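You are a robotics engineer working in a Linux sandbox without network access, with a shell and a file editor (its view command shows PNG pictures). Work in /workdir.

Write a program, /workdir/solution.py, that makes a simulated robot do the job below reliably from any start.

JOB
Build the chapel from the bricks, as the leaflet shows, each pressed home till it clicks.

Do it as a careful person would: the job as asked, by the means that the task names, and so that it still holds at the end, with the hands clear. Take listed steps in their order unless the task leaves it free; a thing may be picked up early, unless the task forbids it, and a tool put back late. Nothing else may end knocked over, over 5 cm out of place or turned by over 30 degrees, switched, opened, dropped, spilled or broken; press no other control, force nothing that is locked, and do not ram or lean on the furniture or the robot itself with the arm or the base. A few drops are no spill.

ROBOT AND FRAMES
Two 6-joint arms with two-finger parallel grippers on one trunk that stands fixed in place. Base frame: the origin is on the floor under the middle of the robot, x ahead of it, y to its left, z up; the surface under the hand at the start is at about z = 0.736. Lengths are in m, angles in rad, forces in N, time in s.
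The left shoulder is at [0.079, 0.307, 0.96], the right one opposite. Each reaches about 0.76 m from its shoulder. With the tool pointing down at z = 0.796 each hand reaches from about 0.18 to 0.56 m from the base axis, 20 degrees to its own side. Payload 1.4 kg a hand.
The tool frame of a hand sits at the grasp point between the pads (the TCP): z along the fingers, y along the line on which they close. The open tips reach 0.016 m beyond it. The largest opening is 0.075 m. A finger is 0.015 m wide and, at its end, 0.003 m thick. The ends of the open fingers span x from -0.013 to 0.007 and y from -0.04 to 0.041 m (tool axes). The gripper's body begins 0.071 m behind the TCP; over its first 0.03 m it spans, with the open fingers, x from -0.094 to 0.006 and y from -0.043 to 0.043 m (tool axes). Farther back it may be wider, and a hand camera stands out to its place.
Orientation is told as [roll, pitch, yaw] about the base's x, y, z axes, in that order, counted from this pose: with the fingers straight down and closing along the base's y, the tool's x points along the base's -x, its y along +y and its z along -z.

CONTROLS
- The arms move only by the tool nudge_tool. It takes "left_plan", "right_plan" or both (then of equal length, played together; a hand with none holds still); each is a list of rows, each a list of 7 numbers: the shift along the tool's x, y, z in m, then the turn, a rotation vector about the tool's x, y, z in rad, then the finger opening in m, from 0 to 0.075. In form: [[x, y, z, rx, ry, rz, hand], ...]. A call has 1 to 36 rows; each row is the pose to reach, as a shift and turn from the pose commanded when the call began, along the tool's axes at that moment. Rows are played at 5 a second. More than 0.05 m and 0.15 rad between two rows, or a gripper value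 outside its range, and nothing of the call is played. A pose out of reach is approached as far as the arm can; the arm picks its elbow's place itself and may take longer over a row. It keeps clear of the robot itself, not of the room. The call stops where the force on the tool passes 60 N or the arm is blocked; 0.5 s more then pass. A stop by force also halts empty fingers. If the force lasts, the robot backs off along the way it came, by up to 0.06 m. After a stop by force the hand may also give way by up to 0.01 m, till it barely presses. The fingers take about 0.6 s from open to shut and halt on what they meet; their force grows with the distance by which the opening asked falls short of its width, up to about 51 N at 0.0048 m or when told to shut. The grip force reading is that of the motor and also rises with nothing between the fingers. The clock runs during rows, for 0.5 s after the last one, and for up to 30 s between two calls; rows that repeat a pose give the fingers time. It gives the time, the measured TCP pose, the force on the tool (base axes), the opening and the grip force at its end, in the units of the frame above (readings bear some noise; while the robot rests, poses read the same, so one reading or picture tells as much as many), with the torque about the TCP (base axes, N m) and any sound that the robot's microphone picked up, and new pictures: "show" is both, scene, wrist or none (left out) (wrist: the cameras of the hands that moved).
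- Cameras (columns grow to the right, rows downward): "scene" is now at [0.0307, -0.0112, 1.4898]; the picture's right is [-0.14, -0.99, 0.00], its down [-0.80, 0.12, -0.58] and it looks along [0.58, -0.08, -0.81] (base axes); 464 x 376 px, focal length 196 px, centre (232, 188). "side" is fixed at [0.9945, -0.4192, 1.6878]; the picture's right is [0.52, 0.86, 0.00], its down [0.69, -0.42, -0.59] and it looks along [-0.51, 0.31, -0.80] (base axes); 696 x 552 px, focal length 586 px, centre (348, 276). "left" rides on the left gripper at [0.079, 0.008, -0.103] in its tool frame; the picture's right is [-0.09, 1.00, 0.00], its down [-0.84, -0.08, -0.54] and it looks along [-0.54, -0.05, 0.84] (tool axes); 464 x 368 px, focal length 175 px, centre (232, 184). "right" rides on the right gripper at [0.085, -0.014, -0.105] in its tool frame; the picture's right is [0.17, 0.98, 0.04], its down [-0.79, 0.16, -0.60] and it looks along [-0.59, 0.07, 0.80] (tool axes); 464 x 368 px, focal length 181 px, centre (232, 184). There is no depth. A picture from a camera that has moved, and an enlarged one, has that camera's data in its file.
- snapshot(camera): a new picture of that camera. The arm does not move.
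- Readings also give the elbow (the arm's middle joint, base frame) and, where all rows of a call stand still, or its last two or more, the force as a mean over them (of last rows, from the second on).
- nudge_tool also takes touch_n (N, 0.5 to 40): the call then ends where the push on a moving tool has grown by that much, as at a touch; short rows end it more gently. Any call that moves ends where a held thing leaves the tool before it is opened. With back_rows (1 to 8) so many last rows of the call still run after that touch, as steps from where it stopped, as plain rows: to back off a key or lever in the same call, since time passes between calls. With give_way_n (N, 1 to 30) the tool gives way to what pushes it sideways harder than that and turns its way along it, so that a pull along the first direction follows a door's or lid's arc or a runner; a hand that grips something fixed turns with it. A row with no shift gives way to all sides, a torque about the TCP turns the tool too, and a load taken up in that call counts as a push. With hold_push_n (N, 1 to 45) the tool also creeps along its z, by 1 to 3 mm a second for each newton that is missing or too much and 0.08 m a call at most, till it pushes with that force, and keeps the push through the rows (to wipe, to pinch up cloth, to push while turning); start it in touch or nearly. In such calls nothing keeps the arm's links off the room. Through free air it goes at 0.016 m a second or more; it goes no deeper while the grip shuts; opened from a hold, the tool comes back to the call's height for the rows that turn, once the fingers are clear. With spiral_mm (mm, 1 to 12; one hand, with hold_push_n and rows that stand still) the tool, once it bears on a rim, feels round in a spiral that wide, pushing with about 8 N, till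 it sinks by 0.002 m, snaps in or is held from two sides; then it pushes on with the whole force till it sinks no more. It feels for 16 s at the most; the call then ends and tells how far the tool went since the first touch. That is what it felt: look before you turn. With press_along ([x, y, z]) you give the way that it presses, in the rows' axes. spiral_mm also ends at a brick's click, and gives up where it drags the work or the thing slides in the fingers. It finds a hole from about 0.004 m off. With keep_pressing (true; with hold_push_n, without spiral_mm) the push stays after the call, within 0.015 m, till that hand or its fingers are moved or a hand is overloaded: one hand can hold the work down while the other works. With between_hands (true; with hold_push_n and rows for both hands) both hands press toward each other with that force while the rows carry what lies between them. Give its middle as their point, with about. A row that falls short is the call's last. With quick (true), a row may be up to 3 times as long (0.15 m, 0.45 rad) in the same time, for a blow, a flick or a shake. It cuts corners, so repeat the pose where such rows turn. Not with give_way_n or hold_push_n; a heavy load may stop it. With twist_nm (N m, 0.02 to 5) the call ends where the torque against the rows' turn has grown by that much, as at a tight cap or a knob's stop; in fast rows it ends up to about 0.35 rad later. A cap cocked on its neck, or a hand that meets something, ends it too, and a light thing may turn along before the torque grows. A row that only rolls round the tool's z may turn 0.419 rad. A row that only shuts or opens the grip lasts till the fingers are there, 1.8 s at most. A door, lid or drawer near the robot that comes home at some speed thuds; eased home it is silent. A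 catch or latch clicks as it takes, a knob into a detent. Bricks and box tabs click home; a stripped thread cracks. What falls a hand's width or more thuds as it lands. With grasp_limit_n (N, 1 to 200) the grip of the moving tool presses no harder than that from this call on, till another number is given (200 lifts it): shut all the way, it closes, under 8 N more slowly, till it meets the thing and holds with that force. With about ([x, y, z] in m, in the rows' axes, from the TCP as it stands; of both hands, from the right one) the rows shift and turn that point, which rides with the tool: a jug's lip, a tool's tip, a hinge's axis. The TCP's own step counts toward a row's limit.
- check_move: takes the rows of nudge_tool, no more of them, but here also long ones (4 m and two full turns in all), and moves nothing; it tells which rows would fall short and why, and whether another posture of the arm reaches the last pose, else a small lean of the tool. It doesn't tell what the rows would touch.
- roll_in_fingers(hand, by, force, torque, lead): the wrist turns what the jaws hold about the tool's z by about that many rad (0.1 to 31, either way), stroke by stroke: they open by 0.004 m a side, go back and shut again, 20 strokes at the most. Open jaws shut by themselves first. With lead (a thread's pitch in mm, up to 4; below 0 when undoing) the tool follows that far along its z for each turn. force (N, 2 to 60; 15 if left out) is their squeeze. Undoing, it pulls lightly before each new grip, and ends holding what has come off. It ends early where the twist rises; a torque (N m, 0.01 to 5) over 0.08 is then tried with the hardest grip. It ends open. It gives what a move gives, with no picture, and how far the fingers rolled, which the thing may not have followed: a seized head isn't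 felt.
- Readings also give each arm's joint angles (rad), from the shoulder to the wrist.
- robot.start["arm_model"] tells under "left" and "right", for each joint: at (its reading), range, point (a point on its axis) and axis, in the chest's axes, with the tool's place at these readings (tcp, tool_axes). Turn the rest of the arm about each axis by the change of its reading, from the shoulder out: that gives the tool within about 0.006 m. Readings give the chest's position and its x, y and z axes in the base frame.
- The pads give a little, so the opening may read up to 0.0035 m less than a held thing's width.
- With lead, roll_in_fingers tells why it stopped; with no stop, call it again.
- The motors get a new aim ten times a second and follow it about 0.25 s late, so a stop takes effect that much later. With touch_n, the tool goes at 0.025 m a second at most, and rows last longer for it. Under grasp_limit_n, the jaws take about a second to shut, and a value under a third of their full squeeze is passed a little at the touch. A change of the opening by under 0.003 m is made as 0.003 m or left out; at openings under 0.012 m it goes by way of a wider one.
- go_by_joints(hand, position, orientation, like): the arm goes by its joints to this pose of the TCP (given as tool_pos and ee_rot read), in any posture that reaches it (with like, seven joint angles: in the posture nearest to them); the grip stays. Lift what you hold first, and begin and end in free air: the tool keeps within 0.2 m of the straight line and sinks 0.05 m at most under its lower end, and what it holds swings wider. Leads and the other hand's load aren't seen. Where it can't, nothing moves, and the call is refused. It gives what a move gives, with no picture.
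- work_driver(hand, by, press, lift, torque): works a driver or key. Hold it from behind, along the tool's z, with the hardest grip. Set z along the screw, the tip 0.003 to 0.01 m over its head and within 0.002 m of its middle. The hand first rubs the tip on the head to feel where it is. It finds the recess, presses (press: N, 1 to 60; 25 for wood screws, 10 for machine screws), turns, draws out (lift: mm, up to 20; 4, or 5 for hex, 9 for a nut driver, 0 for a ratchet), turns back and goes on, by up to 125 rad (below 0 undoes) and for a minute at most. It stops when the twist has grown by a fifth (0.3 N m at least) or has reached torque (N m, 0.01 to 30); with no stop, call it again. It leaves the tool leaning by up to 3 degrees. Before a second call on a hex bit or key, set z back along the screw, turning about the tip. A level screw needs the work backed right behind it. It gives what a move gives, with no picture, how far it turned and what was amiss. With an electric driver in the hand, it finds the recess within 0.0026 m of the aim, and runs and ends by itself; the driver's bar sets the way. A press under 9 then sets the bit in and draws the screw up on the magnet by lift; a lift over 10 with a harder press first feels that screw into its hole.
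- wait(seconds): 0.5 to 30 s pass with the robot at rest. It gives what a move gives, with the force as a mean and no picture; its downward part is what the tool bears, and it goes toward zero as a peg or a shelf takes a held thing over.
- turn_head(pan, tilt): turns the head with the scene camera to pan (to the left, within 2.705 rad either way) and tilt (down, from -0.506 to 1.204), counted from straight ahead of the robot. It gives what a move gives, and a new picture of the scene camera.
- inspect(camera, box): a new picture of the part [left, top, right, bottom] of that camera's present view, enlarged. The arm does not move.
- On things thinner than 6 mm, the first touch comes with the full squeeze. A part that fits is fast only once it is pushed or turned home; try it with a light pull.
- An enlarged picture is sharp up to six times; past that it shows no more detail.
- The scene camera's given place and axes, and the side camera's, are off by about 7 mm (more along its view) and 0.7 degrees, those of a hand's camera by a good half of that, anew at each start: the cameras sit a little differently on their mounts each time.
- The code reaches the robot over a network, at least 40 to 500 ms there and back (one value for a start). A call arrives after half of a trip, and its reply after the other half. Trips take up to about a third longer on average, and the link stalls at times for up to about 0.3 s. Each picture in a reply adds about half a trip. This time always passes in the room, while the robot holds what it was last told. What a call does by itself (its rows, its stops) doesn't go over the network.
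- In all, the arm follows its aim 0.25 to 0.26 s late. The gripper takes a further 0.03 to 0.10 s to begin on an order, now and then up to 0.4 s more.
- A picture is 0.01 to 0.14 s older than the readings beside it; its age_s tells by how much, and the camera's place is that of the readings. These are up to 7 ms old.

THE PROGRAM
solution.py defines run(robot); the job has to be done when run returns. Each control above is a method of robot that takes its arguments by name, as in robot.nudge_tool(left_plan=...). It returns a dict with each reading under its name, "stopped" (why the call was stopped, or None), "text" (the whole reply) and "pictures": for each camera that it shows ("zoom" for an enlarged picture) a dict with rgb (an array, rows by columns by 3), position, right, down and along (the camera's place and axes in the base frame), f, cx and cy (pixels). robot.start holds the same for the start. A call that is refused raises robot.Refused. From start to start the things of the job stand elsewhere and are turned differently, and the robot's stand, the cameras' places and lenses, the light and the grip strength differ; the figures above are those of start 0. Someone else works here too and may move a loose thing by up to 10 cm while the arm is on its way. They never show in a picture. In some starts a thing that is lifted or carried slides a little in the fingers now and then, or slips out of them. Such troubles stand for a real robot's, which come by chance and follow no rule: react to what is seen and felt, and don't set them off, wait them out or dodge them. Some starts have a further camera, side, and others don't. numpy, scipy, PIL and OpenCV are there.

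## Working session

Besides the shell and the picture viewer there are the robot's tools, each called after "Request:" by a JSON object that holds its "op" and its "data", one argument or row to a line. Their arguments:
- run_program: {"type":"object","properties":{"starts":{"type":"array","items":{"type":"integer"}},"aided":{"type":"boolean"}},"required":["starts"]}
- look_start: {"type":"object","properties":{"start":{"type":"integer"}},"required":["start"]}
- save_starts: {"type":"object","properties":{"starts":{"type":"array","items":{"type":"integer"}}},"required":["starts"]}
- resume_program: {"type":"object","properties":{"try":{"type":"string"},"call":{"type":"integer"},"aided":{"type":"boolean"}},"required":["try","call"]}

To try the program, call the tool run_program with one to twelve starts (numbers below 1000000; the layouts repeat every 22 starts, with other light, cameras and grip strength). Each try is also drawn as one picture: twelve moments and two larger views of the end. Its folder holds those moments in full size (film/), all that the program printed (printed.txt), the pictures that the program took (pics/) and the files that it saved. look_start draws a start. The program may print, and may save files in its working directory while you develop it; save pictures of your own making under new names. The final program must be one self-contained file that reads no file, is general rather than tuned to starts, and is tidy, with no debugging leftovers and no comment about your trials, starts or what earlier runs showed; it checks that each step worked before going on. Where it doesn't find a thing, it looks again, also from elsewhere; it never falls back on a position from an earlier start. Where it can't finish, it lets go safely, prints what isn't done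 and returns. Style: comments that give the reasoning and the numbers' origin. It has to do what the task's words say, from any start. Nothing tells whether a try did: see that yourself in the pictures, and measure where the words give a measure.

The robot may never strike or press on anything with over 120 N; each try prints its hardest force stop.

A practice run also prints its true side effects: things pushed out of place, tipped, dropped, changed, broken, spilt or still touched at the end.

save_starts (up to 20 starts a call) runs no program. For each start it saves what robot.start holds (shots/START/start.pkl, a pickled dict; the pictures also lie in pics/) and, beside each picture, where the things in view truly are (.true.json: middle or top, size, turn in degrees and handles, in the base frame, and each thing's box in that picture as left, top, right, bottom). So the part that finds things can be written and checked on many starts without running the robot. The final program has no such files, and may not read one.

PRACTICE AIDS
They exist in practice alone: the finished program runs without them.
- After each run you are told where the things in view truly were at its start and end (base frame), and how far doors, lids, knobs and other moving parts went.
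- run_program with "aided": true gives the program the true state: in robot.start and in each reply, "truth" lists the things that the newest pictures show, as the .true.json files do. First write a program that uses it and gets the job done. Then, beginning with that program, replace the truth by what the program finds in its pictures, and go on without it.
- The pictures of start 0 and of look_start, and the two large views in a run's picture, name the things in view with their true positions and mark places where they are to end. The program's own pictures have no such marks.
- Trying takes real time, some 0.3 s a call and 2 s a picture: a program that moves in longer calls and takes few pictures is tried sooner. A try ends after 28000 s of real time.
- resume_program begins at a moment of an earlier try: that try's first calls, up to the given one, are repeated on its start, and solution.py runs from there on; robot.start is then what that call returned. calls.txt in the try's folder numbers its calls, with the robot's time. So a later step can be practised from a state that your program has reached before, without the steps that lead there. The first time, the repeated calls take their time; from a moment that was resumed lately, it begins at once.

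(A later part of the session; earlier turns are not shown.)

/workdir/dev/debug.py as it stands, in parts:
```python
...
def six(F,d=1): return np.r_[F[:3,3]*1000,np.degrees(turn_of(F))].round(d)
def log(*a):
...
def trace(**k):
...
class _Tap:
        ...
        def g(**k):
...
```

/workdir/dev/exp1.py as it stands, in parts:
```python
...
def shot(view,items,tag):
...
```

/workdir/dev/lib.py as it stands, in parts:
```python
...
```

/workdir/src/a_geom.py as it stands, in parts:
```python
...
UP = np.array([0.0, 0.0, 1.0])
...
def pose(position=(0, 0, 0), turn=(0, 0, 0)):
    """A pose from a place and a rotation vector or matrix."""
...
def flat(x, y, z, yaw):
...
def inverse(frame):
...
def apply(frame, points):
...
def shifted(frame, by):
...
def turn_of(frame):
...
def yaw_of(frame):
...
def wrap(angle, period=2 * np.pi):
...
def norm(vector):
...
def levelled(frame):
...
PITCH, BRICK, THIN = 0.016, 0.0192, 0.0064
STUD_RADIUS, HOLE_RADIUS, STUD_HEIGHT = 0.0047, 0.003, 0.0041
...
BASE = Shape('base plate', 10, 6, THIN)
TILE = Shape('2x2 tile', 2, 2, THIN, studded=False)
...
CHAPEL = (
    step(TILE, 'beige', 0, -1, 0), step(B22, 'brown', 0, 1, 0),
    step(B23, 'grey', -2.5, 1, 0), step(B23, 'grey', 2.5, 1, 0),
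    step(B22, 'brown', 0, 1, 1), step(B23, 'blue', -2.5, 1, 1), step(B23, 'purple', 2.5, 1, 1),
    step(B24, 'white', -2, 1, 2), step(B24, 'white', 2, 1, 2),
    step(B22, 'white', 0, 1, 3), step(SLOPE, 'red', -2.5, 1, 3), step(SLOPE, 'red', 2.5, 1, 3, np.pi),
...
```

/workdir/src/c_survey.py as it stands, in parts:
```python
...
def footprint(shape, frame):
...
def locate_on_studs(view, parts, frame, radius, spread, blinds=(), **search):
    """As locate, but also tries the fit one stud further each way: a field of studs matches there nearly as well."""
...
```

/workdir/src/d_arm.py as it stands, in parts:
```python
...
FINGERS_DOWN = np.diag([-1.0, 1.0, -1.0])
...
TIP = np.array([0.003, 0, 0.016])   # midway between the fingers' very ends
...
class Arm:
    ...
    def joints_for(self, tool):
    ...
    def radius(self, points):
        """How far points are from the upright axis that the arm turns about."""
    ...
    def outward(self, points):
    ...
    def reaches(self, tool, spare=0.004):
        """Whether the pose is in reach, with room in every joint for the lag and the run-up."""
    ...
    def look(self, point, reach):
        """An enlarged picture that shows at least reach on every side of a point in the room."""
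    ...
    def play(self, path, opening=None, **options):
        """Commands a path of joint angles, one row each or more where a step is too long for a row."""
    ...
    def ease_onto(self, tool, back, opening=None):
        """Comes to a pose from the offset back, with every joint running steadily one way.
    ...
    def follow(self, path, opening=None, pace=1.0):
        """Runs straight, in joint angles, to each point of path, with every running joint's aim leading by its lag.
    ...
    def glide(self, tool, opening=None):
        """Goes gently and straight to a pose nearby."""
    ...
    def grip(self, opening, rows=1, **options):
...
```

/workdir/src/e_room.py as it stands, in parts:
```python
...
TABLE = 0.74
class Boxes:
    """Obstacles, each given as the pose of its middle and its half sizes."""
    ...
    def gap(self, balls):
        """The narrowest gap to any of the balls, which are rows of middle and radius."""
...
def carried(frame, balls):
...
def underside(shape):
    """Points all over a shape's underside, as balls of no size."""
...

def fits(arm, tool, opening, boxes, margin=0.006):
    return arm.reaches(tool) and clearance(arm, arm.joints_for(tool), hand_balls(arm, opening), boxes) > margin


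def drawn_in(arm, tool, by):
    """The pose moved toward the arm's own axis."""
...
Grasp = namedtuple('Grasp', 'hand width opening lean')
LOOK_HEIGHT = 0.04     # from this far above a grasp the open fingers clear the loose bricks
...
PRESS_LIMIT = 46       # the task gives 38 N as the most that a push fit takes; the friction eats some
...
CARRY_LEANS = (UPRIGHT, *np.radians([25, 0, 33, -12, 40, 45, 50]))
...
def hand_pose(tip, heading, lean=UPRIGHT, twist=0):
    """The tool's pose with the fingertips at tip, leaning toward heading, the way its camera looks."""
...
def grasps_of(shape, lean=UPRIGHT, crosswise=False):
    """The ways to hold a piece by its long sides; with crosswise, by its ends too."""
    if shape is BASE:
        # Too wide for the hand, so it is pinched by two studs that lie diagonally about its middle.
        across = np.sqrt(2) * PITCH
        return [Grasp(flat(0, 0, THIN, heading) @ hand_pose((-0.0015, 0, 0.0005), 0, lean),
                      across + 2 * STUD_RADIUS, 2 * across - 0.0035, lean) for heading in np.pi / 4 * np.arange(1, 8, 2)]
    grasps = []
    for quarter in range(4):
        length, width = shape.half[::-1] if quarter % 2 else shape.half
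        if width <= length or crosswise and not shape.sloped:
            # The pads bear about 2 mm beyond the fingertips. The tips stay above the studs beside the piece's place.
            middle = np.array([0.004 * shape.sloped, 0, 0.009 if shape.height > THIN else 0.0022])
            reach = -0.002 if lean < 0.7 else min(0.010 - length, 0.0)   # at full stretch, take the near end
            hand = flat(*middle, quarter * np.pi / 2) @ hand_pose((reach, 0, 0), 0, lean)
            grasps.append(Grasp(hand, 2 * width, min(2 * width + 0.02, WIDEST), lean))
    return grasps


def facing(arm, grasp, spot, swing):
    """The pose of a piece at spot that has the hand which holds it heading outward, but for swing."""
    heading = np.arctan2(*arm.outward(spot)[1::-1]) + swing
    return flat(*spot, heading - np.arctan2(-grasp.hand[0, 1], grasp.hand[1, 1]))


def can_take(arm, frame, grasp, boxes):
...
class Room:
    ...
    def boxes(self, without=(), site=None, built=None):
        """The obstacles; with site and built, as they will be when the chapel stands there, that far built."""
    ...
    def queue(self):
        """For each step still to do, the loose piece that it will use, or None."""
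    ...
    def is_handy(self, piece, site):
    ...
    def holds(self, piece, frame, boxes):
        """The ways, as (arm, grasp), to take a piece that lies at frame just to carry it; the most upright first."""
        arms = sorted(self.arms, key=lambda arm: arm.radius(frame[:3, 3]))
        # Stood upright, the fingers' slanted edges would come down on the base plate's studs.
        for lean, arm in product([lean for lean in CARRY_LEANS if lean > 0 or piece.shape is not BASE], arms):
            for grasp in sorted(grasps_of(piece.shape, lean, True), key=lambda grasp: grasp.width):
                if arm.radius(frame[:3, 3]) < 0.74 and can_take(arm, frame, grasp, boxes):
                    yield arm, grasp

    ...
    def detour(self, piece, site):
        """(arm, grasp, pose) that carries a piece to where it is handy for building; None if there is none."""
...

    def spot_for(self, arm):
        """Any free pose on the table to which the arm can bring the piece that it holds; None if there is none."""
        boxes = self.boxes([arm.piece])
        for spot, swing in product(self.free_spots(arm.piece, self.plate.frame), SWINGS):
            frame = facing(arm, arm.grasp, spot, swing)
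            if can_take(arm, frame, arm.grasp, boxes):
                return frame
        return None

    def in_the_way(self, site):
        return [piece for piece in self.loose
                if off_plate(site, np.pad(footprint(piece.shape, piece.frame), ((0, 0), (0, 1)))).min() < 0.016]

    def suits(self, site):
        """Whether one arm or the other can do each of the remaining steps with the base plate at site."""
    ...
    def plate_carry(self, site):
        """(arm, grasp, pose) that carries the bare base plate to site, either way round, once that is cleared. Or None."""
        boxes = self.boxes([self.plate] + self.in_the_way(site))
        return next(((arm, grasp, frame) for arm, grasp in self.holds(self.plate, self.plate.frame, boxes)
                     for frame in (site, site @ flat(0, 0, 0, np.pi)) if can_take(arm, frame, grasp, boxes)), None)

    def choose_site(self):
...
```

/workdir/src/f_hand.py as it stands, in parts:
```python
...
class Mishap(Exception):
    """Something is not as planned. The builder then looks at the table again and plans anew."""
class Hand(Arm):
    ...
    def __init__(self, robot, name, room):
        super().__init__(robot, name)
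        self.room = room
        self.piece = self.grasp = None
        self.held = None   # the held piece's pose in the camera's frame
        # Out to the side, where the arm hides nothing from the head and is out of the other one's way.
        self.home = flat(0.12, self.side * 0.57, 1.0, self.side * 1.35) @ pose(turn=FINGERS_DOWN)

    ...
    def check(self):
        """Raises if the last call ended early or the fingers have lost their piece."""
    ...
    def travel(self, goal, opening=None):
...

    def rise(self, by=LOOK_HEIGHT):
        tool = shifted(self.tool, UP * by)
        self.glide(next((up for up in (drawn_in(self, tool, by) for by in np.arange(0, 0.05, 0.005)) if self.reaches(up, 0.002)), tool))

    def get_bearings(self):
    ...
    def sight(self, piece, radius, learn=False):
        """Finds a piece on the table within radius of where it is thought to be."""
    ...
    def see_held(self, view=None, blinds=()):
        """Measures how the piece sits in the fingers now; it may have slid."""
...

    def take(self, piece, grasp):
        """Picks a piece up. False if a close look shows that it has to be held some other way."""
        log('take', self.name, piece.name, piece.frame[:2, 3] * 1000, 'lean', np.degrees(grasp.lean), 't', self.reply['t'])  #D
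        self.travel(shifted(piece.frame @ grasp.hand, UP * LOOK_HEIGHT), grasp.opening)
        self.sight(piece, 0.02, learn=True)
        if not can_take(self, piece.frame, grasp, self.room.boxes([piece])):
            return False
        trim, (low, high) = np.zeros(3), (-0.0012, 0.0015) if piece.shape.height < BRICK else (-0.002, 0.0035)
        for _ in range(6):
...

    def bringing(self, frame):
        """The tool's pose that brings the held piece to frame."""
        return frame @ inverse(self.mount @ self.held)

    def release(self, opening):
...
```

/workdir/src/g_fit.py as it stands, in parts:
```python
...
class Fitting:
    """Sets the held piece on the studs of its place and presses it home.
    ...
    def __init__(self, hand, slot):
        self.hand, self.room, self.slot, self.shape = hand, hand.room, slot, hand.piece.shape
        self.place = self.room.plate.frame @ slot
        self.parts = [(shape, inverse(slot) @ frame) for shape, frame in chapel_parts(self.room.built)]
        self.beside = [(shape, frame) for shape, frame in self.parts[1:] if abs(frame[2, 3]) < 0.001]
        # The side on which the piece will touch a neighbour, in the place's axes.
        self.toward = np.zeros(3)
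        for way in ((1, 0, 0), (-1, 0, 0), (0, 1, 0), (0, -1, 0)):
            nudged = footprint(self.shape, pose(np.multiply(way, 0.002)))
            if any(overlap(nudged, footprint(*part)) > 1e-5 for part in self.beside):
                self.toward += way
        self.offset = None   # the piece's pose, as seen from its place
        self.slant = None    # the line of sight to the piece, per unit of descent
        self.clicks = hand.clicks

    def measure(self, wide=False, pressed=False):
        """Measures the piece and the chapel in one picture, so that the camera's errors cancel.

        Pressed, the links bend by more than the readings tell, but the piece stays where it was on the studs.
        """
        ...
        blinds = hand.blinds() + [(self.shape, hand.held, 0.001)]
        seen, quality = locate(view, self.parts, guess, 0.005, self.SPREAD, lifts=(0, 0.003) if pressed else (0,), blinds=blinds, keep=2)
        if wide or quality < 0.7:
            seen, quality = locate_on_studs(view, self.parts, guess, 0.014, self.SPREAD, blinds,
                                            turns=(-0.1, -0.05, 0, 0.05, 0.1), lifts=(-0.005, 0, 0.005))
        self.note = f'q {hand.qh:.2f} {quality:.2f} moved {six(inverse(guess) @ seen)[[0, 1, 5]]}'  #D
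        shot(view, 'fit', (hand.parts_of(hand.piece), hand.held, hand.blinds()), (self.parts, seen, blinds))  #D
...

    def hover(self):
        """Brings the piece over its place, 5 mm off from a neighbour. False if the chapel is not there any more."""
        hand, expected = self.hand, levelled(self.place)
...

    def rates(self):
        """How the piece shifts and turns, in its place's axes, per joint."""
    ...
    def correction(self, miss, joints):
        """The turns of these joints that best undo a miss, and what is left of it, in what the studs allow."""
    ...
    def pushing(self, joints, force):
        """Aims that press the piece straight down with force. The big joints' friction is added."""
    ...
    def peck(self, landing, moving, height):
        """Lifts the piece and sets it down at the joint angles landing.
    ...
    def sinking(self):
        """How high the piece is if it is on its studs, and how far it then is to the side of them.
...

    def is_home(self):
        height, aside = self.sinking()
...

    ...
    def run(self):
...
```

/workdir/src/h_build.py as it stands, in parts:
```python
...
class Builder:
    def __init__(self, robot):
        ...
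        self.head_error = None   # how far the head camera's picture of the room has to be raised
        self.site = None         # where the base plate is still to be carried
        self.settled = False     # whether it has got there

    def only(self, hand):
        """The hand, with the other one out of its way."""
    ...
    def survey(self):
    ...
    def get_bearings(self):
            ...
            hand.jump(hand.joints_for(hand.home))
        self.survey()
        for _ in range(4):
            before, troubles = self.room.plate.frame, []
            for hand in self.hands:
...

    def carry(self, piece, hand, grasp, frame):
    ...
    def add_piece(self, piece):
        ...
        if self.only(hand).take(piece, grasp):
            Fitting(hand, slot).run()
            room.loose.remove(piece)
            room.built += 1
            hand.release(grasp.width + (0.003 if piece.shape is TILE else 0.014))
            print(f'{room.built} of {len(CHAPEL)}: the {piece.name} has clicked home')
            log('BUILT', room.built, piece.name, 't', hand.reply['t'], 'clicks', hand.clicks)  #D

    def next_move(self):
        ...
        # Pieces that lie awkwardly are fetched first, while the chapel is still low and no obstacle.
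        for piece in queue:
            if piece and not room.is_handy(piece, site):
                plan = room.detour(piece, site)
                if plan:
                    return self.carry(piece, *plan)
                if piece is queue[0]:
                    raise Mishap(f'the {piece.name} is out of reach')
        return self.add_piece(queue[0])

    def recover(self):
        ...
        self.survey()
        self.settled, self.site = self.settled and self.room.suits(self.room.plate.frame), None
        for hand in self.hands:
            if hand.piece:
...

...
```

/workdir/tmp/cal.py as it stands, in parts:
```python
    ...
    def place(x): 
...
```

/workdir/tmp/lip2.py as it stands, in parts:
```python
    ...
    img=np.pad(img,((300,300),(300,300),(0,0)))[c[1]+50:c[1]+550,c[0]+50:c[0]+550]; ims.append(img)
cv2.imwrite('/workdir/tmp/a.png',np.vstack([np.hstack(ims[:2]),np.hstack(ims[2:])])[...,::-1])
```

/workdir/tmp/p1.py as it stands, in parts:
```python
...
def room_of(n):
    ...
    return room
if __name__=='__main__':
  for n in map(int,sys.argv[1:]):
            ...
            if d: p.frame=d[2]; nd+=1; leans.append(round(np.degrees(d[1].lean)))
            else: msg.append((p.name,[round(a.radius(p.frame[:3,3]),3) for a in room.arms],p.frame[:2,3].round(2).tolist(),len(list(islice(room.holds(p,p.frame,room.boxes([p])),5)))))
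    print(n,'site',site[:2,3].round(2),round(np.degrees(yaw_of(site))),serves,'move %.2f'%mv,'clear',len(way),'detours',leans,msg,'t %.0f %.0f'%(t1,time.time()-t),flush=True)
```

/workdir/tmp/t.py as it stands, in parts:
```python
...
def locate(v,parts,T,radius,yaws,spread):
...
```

```bash
cd /workdir; python3 - <<'E'
import re
p='src/e_room.py'; s=open(p).read()
s=s.replace("""        if width <= length or crosswise and not shape.sloped:
            # The pads bear about 2 mm beyond the fingertips. The tips stay above the studs beside the piece's place.
            middle = np.array([0.004 * shape.sloped, 0, 0.009 if shape.height > THIN else 0.0022])
""","""        if width <= length or crosswise:
            # The pads bear about 2 mm beyond the fingertips. The tips stay above the studs beside the piece's place.
            middle = np.array([0, 0, 0.009 if shape.height > THIN else 0.0022])
            if shape.sloped:   # held nearer to its high end, or, by its ends, as low as a tile
                middle = (0, 0, 0.0022) if quarter % 2 else (0.003, 0, 0.007)
""")
open(p,'w').write(s)
p='src/f_hand.py'; s=open(p).read()
s=s.replace("self.home = flat(0.12, self.side * 0.57, 1.0, self.side * 1.35) @ pose(turn=FINGERS_DOWN)","self.home = hand_pose((0.13, self.side * 0.62, 0.99), self.side * 1.35, 0.3)")
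open(p,'w').write(s)
E
cat > tmp/far2.py <<'E'
import sys; sys.path.insert(0,'tmp')
from p1 import *
r=room_of(0); print(r.arms[0].joints_for(r.arms[0].home))
for n in range(22):
    room=room_of(n)
    for k,p in enumerate(room.queue()):
        a=min(room.arms,key=lambda a:a.radius(p.frame[:3,3])); r=a.radius(p.frame[:3,3])
        if r<.58: continue
        H=list(islice(room.holds(p,p.frame,room.boxes(room.queue()[:k+1])),1))
        if not H:
            lf=room.leaflet; room.leaflet=[]; H2=list(islice(room.holds(p,p.frame,room.boxes(room.loose)),1)); room.leaflet=lf
            H3=list(islice(room.holds(p,p.frame,room.boxes(room.loose)),1))
            o=a.outward(p.frame[:3,3]); print(n,p.name,p.frame[:2,3].round(3),'r %.3f'%r,'yaw',round(np.degrees(wrap(yaw_of(p.frame)-np.arctan2(o[1],o[0])))),'free',[round(np.degrees(g.lean)) for _,g in H2],'noloose',len(H3),'leafgap %.3f'%Boxes(lf).gap(np.array([[*p.frame[:3,3],0]])),'near %.3f'%min(norm(q.frame[:3,3]-p.frame[:3,3]) for q in room.loose if q is not p))
E
python3 tmp/far2.py
```

```text
[1.3556 0.098  1.6097 1.1339 1.5724 0.0053]
5 yellow 1x2 brick [0.71  0.408] r 0.659 yaw 38 free [50] noloose 1 leafgap 0.191 near 0.184
5 yellow 1x4 brick [ 0.698 -0.005] r 0.703 yaw 42 free [] noloose 0 leafgap 0.070 near 0.088
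8 grey 2x3 brick [0.795 0.243] r 0.737 yaw 127 free [] noloose 0 leafgap 0.102 near 0.184
11 brown 2x2 brick [0.771 0.195] r 0.719 yaw 52 free [] noloose 0 leafgap 0.030 near 0.098
11 purple 2x3 brick [0.786 0.291] r 0.726 yaw 20 free [] noloose 0 leafgap 0.127 near 0.098
12 red 2x3 sloped brick [0.711 0.314] r 0.651 yaw 56 free [45] noloose 0 leafgap 0.019 near 0.107
13 grey 2x3 brick [ 0.705 -0.287] r 0.646 yaw 122 free [45] noloose 1 leafgap 0.055 near 0.118
16 brown 2x2 brick [0.809 0.35 ] r 0.751 yaw 25 free [] noloose 0 leafgap 0.264 near 0.273
17 light blue 2x2 brick [0.705 0.019] r 0.704 yaw 95 free [] noloose 0 leafgap 0.064 near 0.053
```

```bash
cd /workdir; cat > tmp/map.py <<'E'
import sys; sys.path.insert(0,'/workdir/tmp')
from p1 import *
def draw_room(room,site=None,title='',S=450):
    img=np.full((int(1.0*S),int(1.5*S),3),255,np.uint8); px=lambda P: np.int32(np.column_stack([(.75-P[:,1])*S,(1.05-P[:,0])*S]))
    cv2.polylines(img,[px(room.outline)],True,(150,150,150))
    for F,h in room.leaflet:
        cv2.polylines(img,[px(apply(F,np.array([(-1,-1,-.9),(-1,1,-.9),(1,1,-.9),(1,-1,-.9)])*h))],True,(0,0,0))
    for a in room.arms:
        for r in (.27,.53,.7): cv2.circle(img,tuple(px(np.array([[.06,a.side*.3]]))[0].tolist()),int(r*S),(220,220,220))
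    cv2.fillPoly(img,[px(footprint(BASE,room.plate.frame))],(0,160,0))
    if site is not None: cv2.polylines(img,[px(footprint(BASE,site))],True,(0,160,0))
    q=room.queue()
    for p in room.loose:
        P=px(footprint(p.shape,p.frame)); cv2.fillPoly(img,[P],(200,120,0) if p in q else (0,0,255))
        if p in q: cv2.putText(img,str(room.built+q.index(p)+1),tuple((P.max(0)+(0,0)).tolist()),0,.4,(0,0,0))
    cv2.putText(img,title,(5,20),0,.6,(0,0,0)); return img
if __name__=='__main__':
    ims=[draw_room(room_of(int(n)),title=n) for n in sys.argv[1:]]
    cv2.imwrite('/workdir/tmp/a.png',np.vstack([np.hstack(ims[i:i+2]) for i in range(0,len(ims),2)]))
E
python3 tmp/map.py 5 11 12 17 13 16
```

```text
(no output)
```

View /workdir/tmp/a.png

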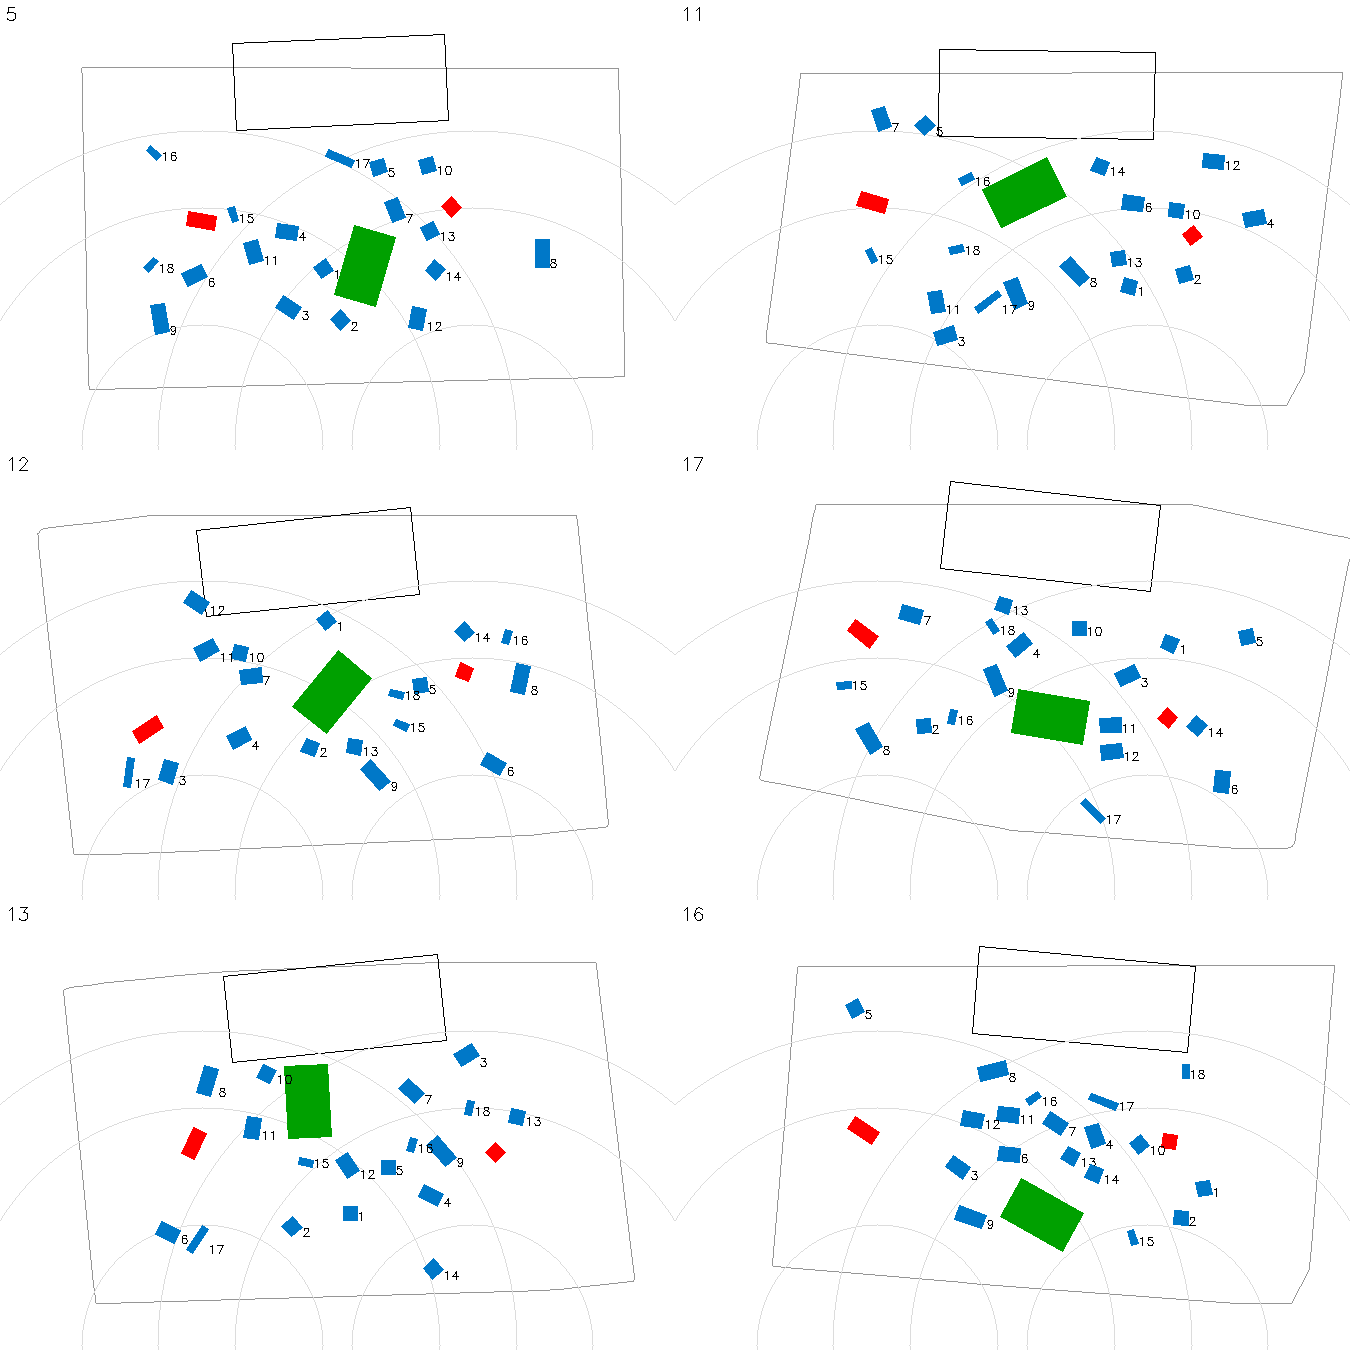

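```bash
cd /workdir; cat > dev/ed.py <<'E'
def sub(path,*pairs):
    p='/workdir/'+path; s=open(p).read()
    for a,b in zip(pairs[::2],pairs[1::2]):
        assert s.count(a)==1,(path,s.count(a),a[:80]); s=s.replace(a,b)
    open(p,'w').write(s)
def between(path,a,b,new):
    """replace from the start of a up to (not including) b"""
    p='/workdir/'+path; s=open(p).read(); assert s.count(a)==1,(path,s.count(a),a); i=s.index(a); j=s.index(b,i+1) if b else len(s)
    open(p,'w').write(s[:i]+new+s[j:])
E
python3 - <<'E'
import sys; sys.path.insert(0,'dev')
from ed import *
# ---------------- room
sub('src/e_room.py',
"""    if shape is BASE:
        # Too wide for the hand, so it is pinched by two studs that lie diagonally about its middle.
        across = np.sqrt(2) * PITCH
        return [Grasp(flat(0, 0, THIN, heading) @ hand_pose((-0.0015, 0, 0.0005), 0, lean),
                      across + 2 * STUD_RADIUS, 2 * across - 0.0035, lean) for heading in np.pi / 4 * np.arange(1, 8, 2)]
    grasps = []
""","""    grasps = []
""",
"""def facing(arm, grasp, spot, swing):""",
'''def chapel_grasps(built, lean):
    """The ways to hold the base plate with so many pieces on it."""
    if built > 1:   # by the topmost piece, as near to the middle as that reaches
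        shape, _, slot = CHAPEL[built - 1]
        inward = np.clip(inverse(slot)[0, 3], 0.01 - shape.half[0], shape.half[0] - 0.01)
        return [grasp._replace(hand=slot @ pose((inward, 0, 0)) @ grasp.hand)
                for grasp in grasps_of(shape, lean) if abs(grasp.hand[1, 1]) > 0.5]
    if lean <= 0:   # the fingers' slanted edges would come down on the studs
        return []
    # The plate is too wide for the hand, so it is pinched by two studs that lie diagonally, clear of the tile.
    across = np.sqrt(2) * PITCH
    return [Grasp(flat(0, built * PITCH, THIN, heading) @ hand_pose((-0.0015, 0, 0.0005), 0, lean),
                  across + 2 * STUD_RADIUS, 2 * across - 0.0035, lean) for heading in np.pi / 4 * np.arange(1, 8, 2)]


def facing(arm, grasp, spot, swing):''',
"""        # Stood upright, the fingers' slanted edges would come down on the base plate's studs.
        for lean, arm in product([lean for lean in CARRY_LEANS if lean > 0 or piece.shape is not BASE], arms):
            for grasp in sorted(grasps_of(piece.shape, lean, True), key=lambda grasp: grasp.width):
""","""        for lean, arm in product(CARRY_LEANS, arms):
            grasps = chapel_grasps(self.built, lean) if piece is self.plate else grasps_of(piece.shape, lean, True)
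            for grasp in sorted(grasps, key=lambda grasp: grasp.width):
""",
"""    def spot_for(self, arm):""",
'''    def rake(self, piece):
        """(arm, tool, stroke) that draws a piece nearer with the shut fingertips on its top; None if there is none.

        Leaning by over 50 degrees, the hand would set its camera on the table. Rolled onto its side it
        can lean further, which adds 5 cm to its reach, but it cannot grasp then.
        """
        boxes, shape = self.boxes([piece]), piece.shape
        top = apply(piece.frame, shape.studs.mean(axis=0) if len(shape.studs) else UP * shape.top)
        for beyond, arm in product((0.4 * shape.half.min(), 0.003, 0, -0.004, -0.008), self.arms):
            outward = arm.outward(top)
            heading = np.arctan2(outward[1], outward[0])
            strokes = [-length * flat(0, 0, 0, heading + bend)[:3, 0] for length in (0.12, 0.08, 0.05)
                       for bend in (0, 0.35, -0.35, 0.7, -0.7)]
            if shape.half[1] < PITCH / 2:   # a narrow brick tips over unless it is drawn lengthwise
                strokes.sort(key=lambda stroke: abs(stroke @ piece.frame[:3, 1]) / norm(stroke) - norm(stroke))
            strokes = [stroke for stroke in strokes if all(
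                boxes.gap(carried(shifted(piece.frame, stroke * share), underside(shape))) > 0.01
                for share in np.linspace(0.2, 1, 9))]
            for lean, twist, swing in product(np.radians([40, 50, 55, 60, 65]), np.radians([90, -90, 70, -70]), (0.25, 0, 0.5)):
                tool = hand_pose(top + beyond * outward, heading + swing * np.sign(twist), lean, twist)
                for stroke in strokes if all(fits(arm, shifted(tool, UP * lift), 0, boxes, spare=0.002) for lift in (0, 0.025)) else ():
                    if all(fits(arm, shifted(tool, stroke * share), 0, boxes, 0.01) for share in np.linspace(0.2, 1, 5)):
                        return arm, inverse(piece.frame) @ tool, stroke
        return None

    def spot_for(self, arm):''',
"""def fits(arm, tool, opening, boxes, margin=0.006):
    return arm.reaches(tool) and""","""def fits(arm, tool, opening, boxes, margin=0.006, spare=0.004):
    return arm.reaches(tool, spare) and""",
"carries the bare base plate to site, either way round, once that is cleared. Or None.","carries the base plate to site, once that is cleared. Or None.",
"""        return next(((arm, grasp, frame) for arm, grasp in self.holds(self.plate, self.plate.frame, boxes)
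                     for frame in (site, site @ flat(0, 0, 0, np.pi)) if can_take(arm, frame, grasp, boxes)), None)
""","""        ways_round = (site,) if self.built else (site, site @ flat(0, 0, 0, np.pi))
        return next(((arm, grasp, frame) for arm, grasp in self.holds(self.plate, self.plate.frame, boxes)
                     for frame in ways_round if can_take(arm, frame, grasp, boxes)), None)
""")
# ---------------- hand
between('src/f_hand.py',"    def take(self, piece, grasp):","    def bringing(self, frame):",
'''    def settle_on(self, piece, hand, sideways, heights):
        """Comes to the pose hand, given in the piece's frame, again and again till it is within these bounds.

        Returns the piece's pose in the camera's frame, and how far the hand is off along the closing line.
        """
        trim = np.zeros(3)
        for _ in range(8):
            self.ease_onto(shifted(piece.frame @ hand, trim), UP * 0.02)
            self.check()
            seen = self.sight(piece, 0.008)
            miss = self.tool[:3, 3] - (piece.frame @ hand)[:3, 3]
            trim -= 0.25 * miss
            across = miss @ self.tool[:3, 1]
            along = norm((miss - across * self.tool[:3, 1])[:2])
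            log('  miss', along * 1000, across * 1000, miss[2] * 1000)  #D
            if along < 0.003 and abs(across) < sideways and heights[0] < miss[2] < heights[1]:
                return seen, across
        raise Mishap(f'the {self.name} hand does not settle on the {piece.name}')

    def take(self, piece, grasp):
        """Picks a piece up. False if a close look shows that it has to be held some other way."""
        log('take', self.name, piece.name, piece.frame[:2, 3] * 1000, 'lean', np.degrees(grasp.lean), 't', self.reply['t'])  #D
        self.travel(shifted(piece.frame @ grasp.hand, UP * LOOK_HEIGHT), grasp.opening)
        self.sight(piece, 0.02, learn=True)
        if not can_take(self, piece.frame, grasp, self.room.boxes([piece])):
            return False
        shallow = apply(grasp.hand, TIP)[2] < 0.007   # the fingers get a few millimetres to hold at most
        seen, across = self.settle_on(piece, grasp.hand, 0.2 * (grasp.opening - grasp.width) + 0.001,
                                      (-0.0012, 0.0015) if shallow else (-0.002, 0.003))
        self.grip(0, 3)
        self.piece, self.grasp = piece, grasp
        # Shutting brings the piece to the middle between the pads.
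        self.held = shifted(seen, self.mount[1, :3] * across)
        log('  width', self.width * 1000)  #D
        self.check()
        self.rise()
        self.check()
        self.see_held()
        log('  hold', self.qh, six(inverse(grasp.hand @ self.mount @ self.held)))  #D
        return True

    def rake(self, piece, hand, stroke):
        """Draws a piece over the table with the shut fingertips on its top; the pads grip better than the table."""
        log('rake', self.name, piece.name, piece.frame[:2, 3] * 1000, stroke * 1000, 't', self.reply['t'])  #D
        self.travel(shifted(piece.frame @ hand, UP * 0.025), 0)
        self.sight(piece, 0.02, learn=True)
        tool, path = self.within_reach(piece.frame @ hand), []
        for share in np.linspace(0, 1, 5):
            joints = self.joints_for(shifted(tool, stroke * share))
            # 2.5 N is more than the joints' friction can take away at full stretch.
            path.append(joints + self.pushing(-2.5 * UP, apply(tool, TIP) + stroke * share, joints))
        self.follow([self.joints_for(self.within_reach(shifted(tool, UP * 0.012))), self.joints_for(tool)] + path[:1], pace=0.03)  #D
        shot(self.look(apply(self.tool, TIP), .05), 'rake'); log('  touch', apply(inverse(piece.frame) @ self.tool, TIP) * 1000, apply(hand, TIP) * 1000)  #D
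        self.follow(path, pace=0.05)
        shot(self.look(apply(self.tool, TIP), .05), 'rake')  #D
        piece.frame = shifted(piece.frame, (self.tool[:3, 3] - tool[:3, 3]) * (1, 1, 0))
        self.rise(0.03)
        self.check()
        self.sight(piece, 0.02)

''')
sub('src/f_hand.py',
"""    def rise(self, by=LOOK_HEIGHT):
        tool = shifted(self.tool, UP * by)
        self.glide(next((up for up in (drawn_in(self, tool, by) for by in np.arange(0, 0.05, 0.005)) if self.reaches(up, 0.002)), tool))
""","""    def within_reach(self, tool):
        nearer = (drawn_in(self, tool, by) for by in np.arange(0, 0.05, 0.001))
        return next((near for near in nearer if self.reaches(near, 0.002)), tool)

    def rise(self, by=LOOK_HEIGHT):
        self.glide(self.within_reach(shifted(self.tool, UP * by)))
""")
# ---------------- fit
sub('src/g_fit.py',
"""        self.clicks = hand.clicks
""","""        self.quality = 0       # of the last fit of the chapel
        self.rests = [STUD_HEIGHT]   # the heights measured while the piece rested on top of the studs
        self.clicks = hand.clicks

    def clicked(self):
        return self.hand.clicks > self.clicks
""",
"""        seen, quality = locate(view, self.parts, guess, 0.005, self.SPREAD, lifts=(0, 0.003) if pressed else (0,), blinds=blinds, keep=2)
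        if wide or quality < 0.7:
            seen, quality = locate_on_studs(view, self.parts, guess, 0.014, self.SPREAD, blinds,
                                            turns=(-0.1, -0.05, 0, 0.05, 0.1), lifts=(-0.005, 0, 0.005))
""","""        if wide:
            seen, quality = locate_on_studs(view, self.parts, guess, 0.014, self.SPREAD, blinds,
                                            turns=(-0.1, -0.05, 0, 0.05, 0.1), lifts=(-0.005, 0, 0.005))
        else:
            seen, quality = locate(view, self.parts, guess, 0.005, self.SPREAD, blinds=blinds, keep=2,
                                   lifts=(0, 0.003) if pressed else (0,))
            # A close picture may match one stud off; a wide one shows the plate's outline as well.
            if quality < self.quality - 0.08 or norm((inverse(guess) @ seen)[:2, 3]) > 0.005:
                return self.measure(True, pressed)
        self.quality = quality
""",
'''5 mm off from a neighbour. False if the chapel is not there any more."""''','''5 mm off from a neighbour."""''')
between('src/g_fit.py',"    def is_home(self):",None,
'''    def on_studs(self):
        """Whether the piece is in line with its studs, and its height fits that better than resting on their tops."""
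        height, aside = self.sinking()
        sunk = np.median(self.rests) - self.offset[2, 3]
        return aside < 0.0007 and -0.001 < height < STUD_HEIGHT - 0.0007 and sunk > (STUD_HEIGHT - height) / 2

    def press(self):
        """Presses harder and harder till it clicks, as long as the piece is on its studs and firm in the fingers."""
        hand, pressed, gripped = self.hand, self.TRY_FORCE, self.hand.held
        for force in (14, 21, 29, 37, PRESS_LIMIT):
            hand.play([self.pushing(hand.joints, newtons) for newtons in ((pressed + force) / 2, force, force)])
            pressed = force
            self.measure(pressed=True)
            log('  press', force, six(self.offset, 2), np.array(self.sinking()) * 1000, self.note, hand.reply[hand.name + '_wrist_force'], hand.clicks - self.clicks, hand.reply['stopped'])  #D
            trace(kind='press', step=self.room.built, arm=hand.name, force=force, offset=self.offset, slant=self.slant, clicks=hand.clicks - self.clicks)  #D
            if self.clicked() or hand.reply['stopped'] or not self.on_studs() or norm((hand.held - gripped)[:3, 3]) > 0.003:
                break
        hand.play([self.pushing(hand.joints, pressed * share) for share in (0.6, 0.3, 0.05)] + [hand.joints])
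        self.measure(pressed=True)
        log('  relaxed', six(self.offset, 2), np.array(self.sinking()) * 1000, self.note)  #D

    def seated(self):
        """Whether the studs have taken the piece. They begin to grip it 2.5 mm short of home."""
        return self.clicked() or self.offset is not None and self.on_studs() and self.sinking()[0] < 0.0029

    def seat(self):
        hand = self.hand
        self.hover()
        trim, counts = np.zeros(6), np.zeros(6)
        miss = np.concatenate([self.offset[:3, 3] - UP * STUD_HEIGHT, turn_of(self.offset)])
        for attempt in range(self.TRIES):
            if not hand.reaches(hand.bringing(self.place @ pose(UP * self.LIFT))):
                raise Mishap('the chapel has shifted out of reach')
            high = miss[2] > 0.005
            if high:   # down past the neighbour first, well clear of it
                moving = np.ones(6, bool)
                self.peck(hand.joints_for(hand.bringing(self.place @ pose(UP * STUD_HEIGHT - 0.004 * self.toward))), moving, 0.027)
            else:
                for joints in ((1, 2, 3), (0, 1, 2, 3), (0, 1, 2, 3, 5), range(6)):
                    moving = np.isin(np.arange(6), joints)
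                    turns, left = self.correction(miss, moving)
                    if left < 1:
                        break
                self.peck(hand.joints + turns + trim * moving, moving, self.LIFT)
            self.measure()
            trace(kind='peck', step=self.room.built, arm=hand.name, n=attempt, moving=moving, offset=self.offset, slant=self.slant, out=self.place[:3, :3].T @ hand.outward(self.place[:3, 3]), toward=self.toward, high=high, trim=self.rates() @ (trim * moving), place=self.place, joints=hand.joints, radius=hand.radius(self.place[:3, 3]))  #D
            log('  peck', attempt, ''.join(str(k + 1) for k in np.flatnonzero(moving)).ljust(6), six(self.offset, 2), np.array(self.sinking()) * 1000, self.note, hand.clicks - self.clicks)  #D
            if self.clicked() or self.on_studs():
                self.press()
                if self.seated():
                    return
            rest = np.median(self.rests)
            resting = abs(self.offset[2, 3] - rest) < 0.0013
            place = self.offset[:3, 3] + self.slant * ((self.offset[2, 3] if resting else rest) - STUD_HEIGHT)
            miss = np.concatenate([place - UP * STUD_HEIGHT, turn_of(self.offset)])
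            height, aside = self.sinking()
            if resting and (aside > 0.0007 or height > STUD_HEIGHT):
                self.rests.append(self.offset[2, 3])
            if resting and not high:
                # What the landings miss by, on average, is a fault of the lags and is trimmed away.
                counts += moving
                share = np.maximum(1 / (counts + 1.5), 0.2)
                trim += share * self.correction(miss * (1, 1, 0, moving[4], moving[4], moving[5]), moving)[0]
        raise Mishap(f'the {hand.piece.name} does not go onto its studs')

    def slide_back(self, site):
        """Each try drags the base plate a little. The hand that still holds the new piece slides it back to site."""
        hand, plate = self.hand, self.room.plate
        tool = levelled(site @ inverse(plate.frame)) @ hand.tool
        tool[2, 3] = hand.tool[2, 3]
        strayed = norm(footprint(BASE, site) - footprint(BASE, plate.frame)).max()
        if 0.012 < strayed < 0.06 and hand.reaches(tool) and not self.room.in_the_way(site, 0.004):
            log('  slide back', strayed * 1000)  #D
            hand.follow([hand.joints_for(tool)], pace=0.02)
            plate.frame = levelled(hand.camera @ hand.held) @ inverse(self.slot)

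    def push_on_top(self, piece):
        """Presses on the piece with the shut fingertips: for a fit that takes more than their grip can pass on."""
        hand = self.hand
        hand.grip(0, 3)
        for along in (0, 0.5, -0.5):
            point = np.array([along * min(self.shape.half[0], 2 * self.shape.half[1]) + 0.008 * self.shape.sloped, 0, self.shape.top])
            tool = shifted(hand.grasp.hand, point - apply(hand.grasp.hand, TIP))
            hand.settle_on(piece, tool, 0.002, (-0.005, 0.003))
            self.place = piece.frame @ pose(point)
            for force in (8, 21, 29, 37, PRESS_LIMIT, PRESS_LIMIT + 6):
                hand.play([self.pushing(hand.joints, newtons) for newtons in (force - 6, force - 3, force, force)])
                log('  top', force, hand.reply[hand.name + '_wrist_force'], self.clicked(), apply(inverse(piece.frame) @ hand.tool, TIP) * 1000); shot(hand.look(self.place[:3, 3], .05), 'top')  #D
                if self.clicked() or hand.reply['stopped']:
                    break
            hand.play([self.pushing(hand.joints, force * share) for share in (0.6, 0.3, 0.05)] + [hand.joints])
            hand.rise()
            if self.clicked():
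                return
''')
sub('src/e_room.py',"def in_the_way(self, site):","def in_the_way(self, site, margin=0.016):",".min() < 0.016]",".min() < margin]")
# ---------------- build
sub('src/h_build.py',
"""        self.site = None         # where the base plate is still to be carried
        self.settled = False     # whether it has got there
""","""        self.site = None         # where the chapel is to be built
        self.settled = False     # whether the base plate has got there
        self.unclicked = []      # pieces that are on their studs but were not heard to click
""",
"""            self.site = None
            self.survey()
            self.settled = room.suits(room.plate.frame)
""","""            self.survey()
            self.settled = room.suits(room.plate.frame)
""",
"""            Fitting(hand, slot).run()
            room.loose.remove(piece)
            room.built += 1
            hand.release(grasp.width + (0.003 if piece.shape is TILE else 0.014))
            print(f'{room.built} of {len(CHAPEL)}: the {piece.name} has clicked home')
            log('BUILT', room.built, piece.name, 't', hand.reply['t'], 'clicks', hand.clicks)  #D
""","""            self.fit(hand, piece, slot)

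    def fit(self, hand, piece, slot):
        room, fitting = self.room, Fitting(hand, slot)
        try:
            fitting.seat()
        except Mishap:
            if not fitting.seated():   # a piece that the studs have taken must not be lifted: the chapel would come along
                raise
        room.loose.remove(piece)
        room.built += 1
        if fitting.clicked() and hand.piece and piece.shape.half[1] > PITCH / 2:
            fitting.slide_back(self.site)
        piece.frame = levelled(hand.camera @ hand.held)
        hand.release(hand.grasp.width + (0.003 if piece.shape is TILE else 0.014))
        if not fitting.clicked():
            fitting.push_on_top(piece)
        if not fitting.clicked():
            self.unclicked.append(piece)
        log('BUILT', room.built, piece.name, 't', hand.reply['t'], 'clicked', fitting.clicked())  #D
""",
"""        for piece in queue:
            if piece and not room.is_handy(piece, site):
                plan = room.detour(piece, site)
                if plan:
                    return self.carry(piece, *plan)
                if piece is queue[0]:
                    raise Mishap(f'the {piece.name} is out of reach')
        return self.add_piece(queue[0])
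""","""        awkward = [piece for piece in queue if piece and not room.is_handy(piece, site)]
        for piece in awkward:
            plan = room.detour(piece, site)
            if plan:
                return self.carry(piece, *plan)
        for piece in awkward:
            plan = None if any(room.holds(piece, piece.frame, room.boxes([piece]))) else room.rake(piece)
            if plan:
                return self.only(plan[0]).rake(piece, *plan[1:])
        if queue[0] in awkward:
            raise Mishap(f'the {queue[0].name} is out of reach')
        return self.add_piece(queue[0])
""",
"""        self.settled, self.site = self.settled and self.room.suits(self.room.plate.frame), None
""","""        self.settled = self.settled and self.room.suits(self.room.plate.frame)
        self.site = self.site if self.settled else None
""")
sub('tmp/p1.py',"""            else: msg.append((p.name,""","""            elif room.rake(p):
                a,T,st=room.rake(p); p.frame=shifted(p.frame,st); d=room.detour(p,site); msg.append(('rake',p.name,a.name,round(np.degrees(np.arccos(-T[2,2]))),(apply(T,TIP)*1000).round().tolist(),st.round(2).tolist(),bool(d)))
                if d: p.frame=d[2]
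            else: msg.append((p.name,""")
E
cat > tmp/sw.py <<'E'
import sys; sys.path.insert(0,'tmp')
from p1 import *
a=room_of(0).arms[0]
for lean in (50,60,65):
  for tw in (90,70):
    print(lean,tw,[ (sw,round(max([r for r in np.arange(.6,.8,.001) if a.reaches(hand_pose((.06+r,.3,TABLE+.023),sw,np.radians(lean),np.radians(tw)),.002)]+[0]),3)) for sw in (-.5,-.25,0,.25,.5)])
E
python3 tmp/sw.py | sed 's/np.float64//g'; (python3 tmp/p1.py 5 8 11 12 & python3 tmp/p1.py 13 16 17; wait) | sed 's/np.float64//g'
```

```text
50 90 [(-0.5, (0.673)), (-0.25, (0.706)), (0, (0.727)), (0.25, (0.736)), (0.5, (0.73))]
50 70 [(-0.5, (0.668)), (-0.25, (0.698)), (0, (0.718)), (0.25, (0.726)), (0.5, (0.721))]
60 90 [(-0.5, (0.693)), (-0.25, (0.727)), (0, (0.749)), (0.25, (0.757)), (0.5, (0.751))]
60 70 [(-0.5, (0.691)), (-0.25, (0.723)), (0, (0.743)), (0.25, (0.751)), (0.5, (0.744))]
65 90 [(-0.5, (0.7)), (-0.25, (0.735)), (0, (0.756)), (0.25, (0.765)), (0.5, (0.758))]
65 70 [(-0.5, (0.699)), (-0.25, (0.732)), (0, (0.752)), (0.25, (0.76)), (0.5, (0.753))]
5 site [ 0.37 -0.02] -45 ['l'] move 0.10 clear 1 detours [40, 25, 40] [('rake', 'yellow 1x2 brick', 'left', 40, [3.0, -2.0, 23.0], [-0.08, -0.09, -0.0], True), ('rake', 'yellow 1x4 brick', 'left', 50, [-0.0, -3.0, 23.0], [-0.05, 0.11, -0.0], True)] t 0 0
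13 site [ 0.33 -0.02] -135 [] move 0.29 clear 1 detours [25, 40, 25, 33, 33] [('rake', 'grey 2x3 brick', 'right', 40, [-3.0, -5.0, 23.0], [-0.09, -0.08, -0.0], True)] t 0 0
8 site [0.3  0.08] -105 ['l', 'r'] move 0.32 clear 1 detours [50, 33, 15, 40, 15, 50, 25] [('rake', 'grey 2x3 brick', 'left', 55, [-4.0, -5.0, 23.0], [-0.12, -0.03, -0.0], True)] t 0 0
16 site [ 0.33 -0.06] -135 [] move 0.02 clear 0 detours [25, 33, 15, 15, 33, 25, 33] [('rake', 'brown 2x2 brick', 'left', 60, [6.0, -3.0, 23.0], [-0.09, -0.08, -0.0], True), ('rake', 'purple 2x3 brick', 'left', 40, [-1.0, -6.0, 23.0], [-0.11, 0.04, -0.0], True), ('rake', 'white 2x4 brick', 'left', 40, [-4.0, -5.0, 23.0], [-0.05, 0.11, -0.0], True)] t 0 0
11 site [ 0.31 -0.06] -60 ['l', 'r'] move 0.31 clear 0 detours [25, 15, 15, 40, 40, 45] [('rake', 'brown 2x2 brick', 'left', 50, [4.0, -5.0, 23.0], [-0.12, 0.02, -0.0], True), ('rake', 'purple 2x3 brick', 'left', 50, [6.0, -2.0, 23.0], [-0.12, 0.0, -0.0], True)] t 0 0
17 site [ 0.37 -0.02] -45 ['l'] move 0.11 clear 0 detours [25, 33, 40, 15, 40, 25, 33, 45] [('rake', 'light blue 2x2 brick', 'right', 50, [4.0, -5.0, 23.0], [-0.11, -0.05, -0.0], True)] t 0 0
12 site [0.3  0.06] -105 ['l', 'r'] move 0.22 clear 0 detours [50, 15, 25, 33, 25] [('red 2x3 sloped brick', [(0.651), (0.895)], [0.71, 0.31], 0)] t 0 0
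```

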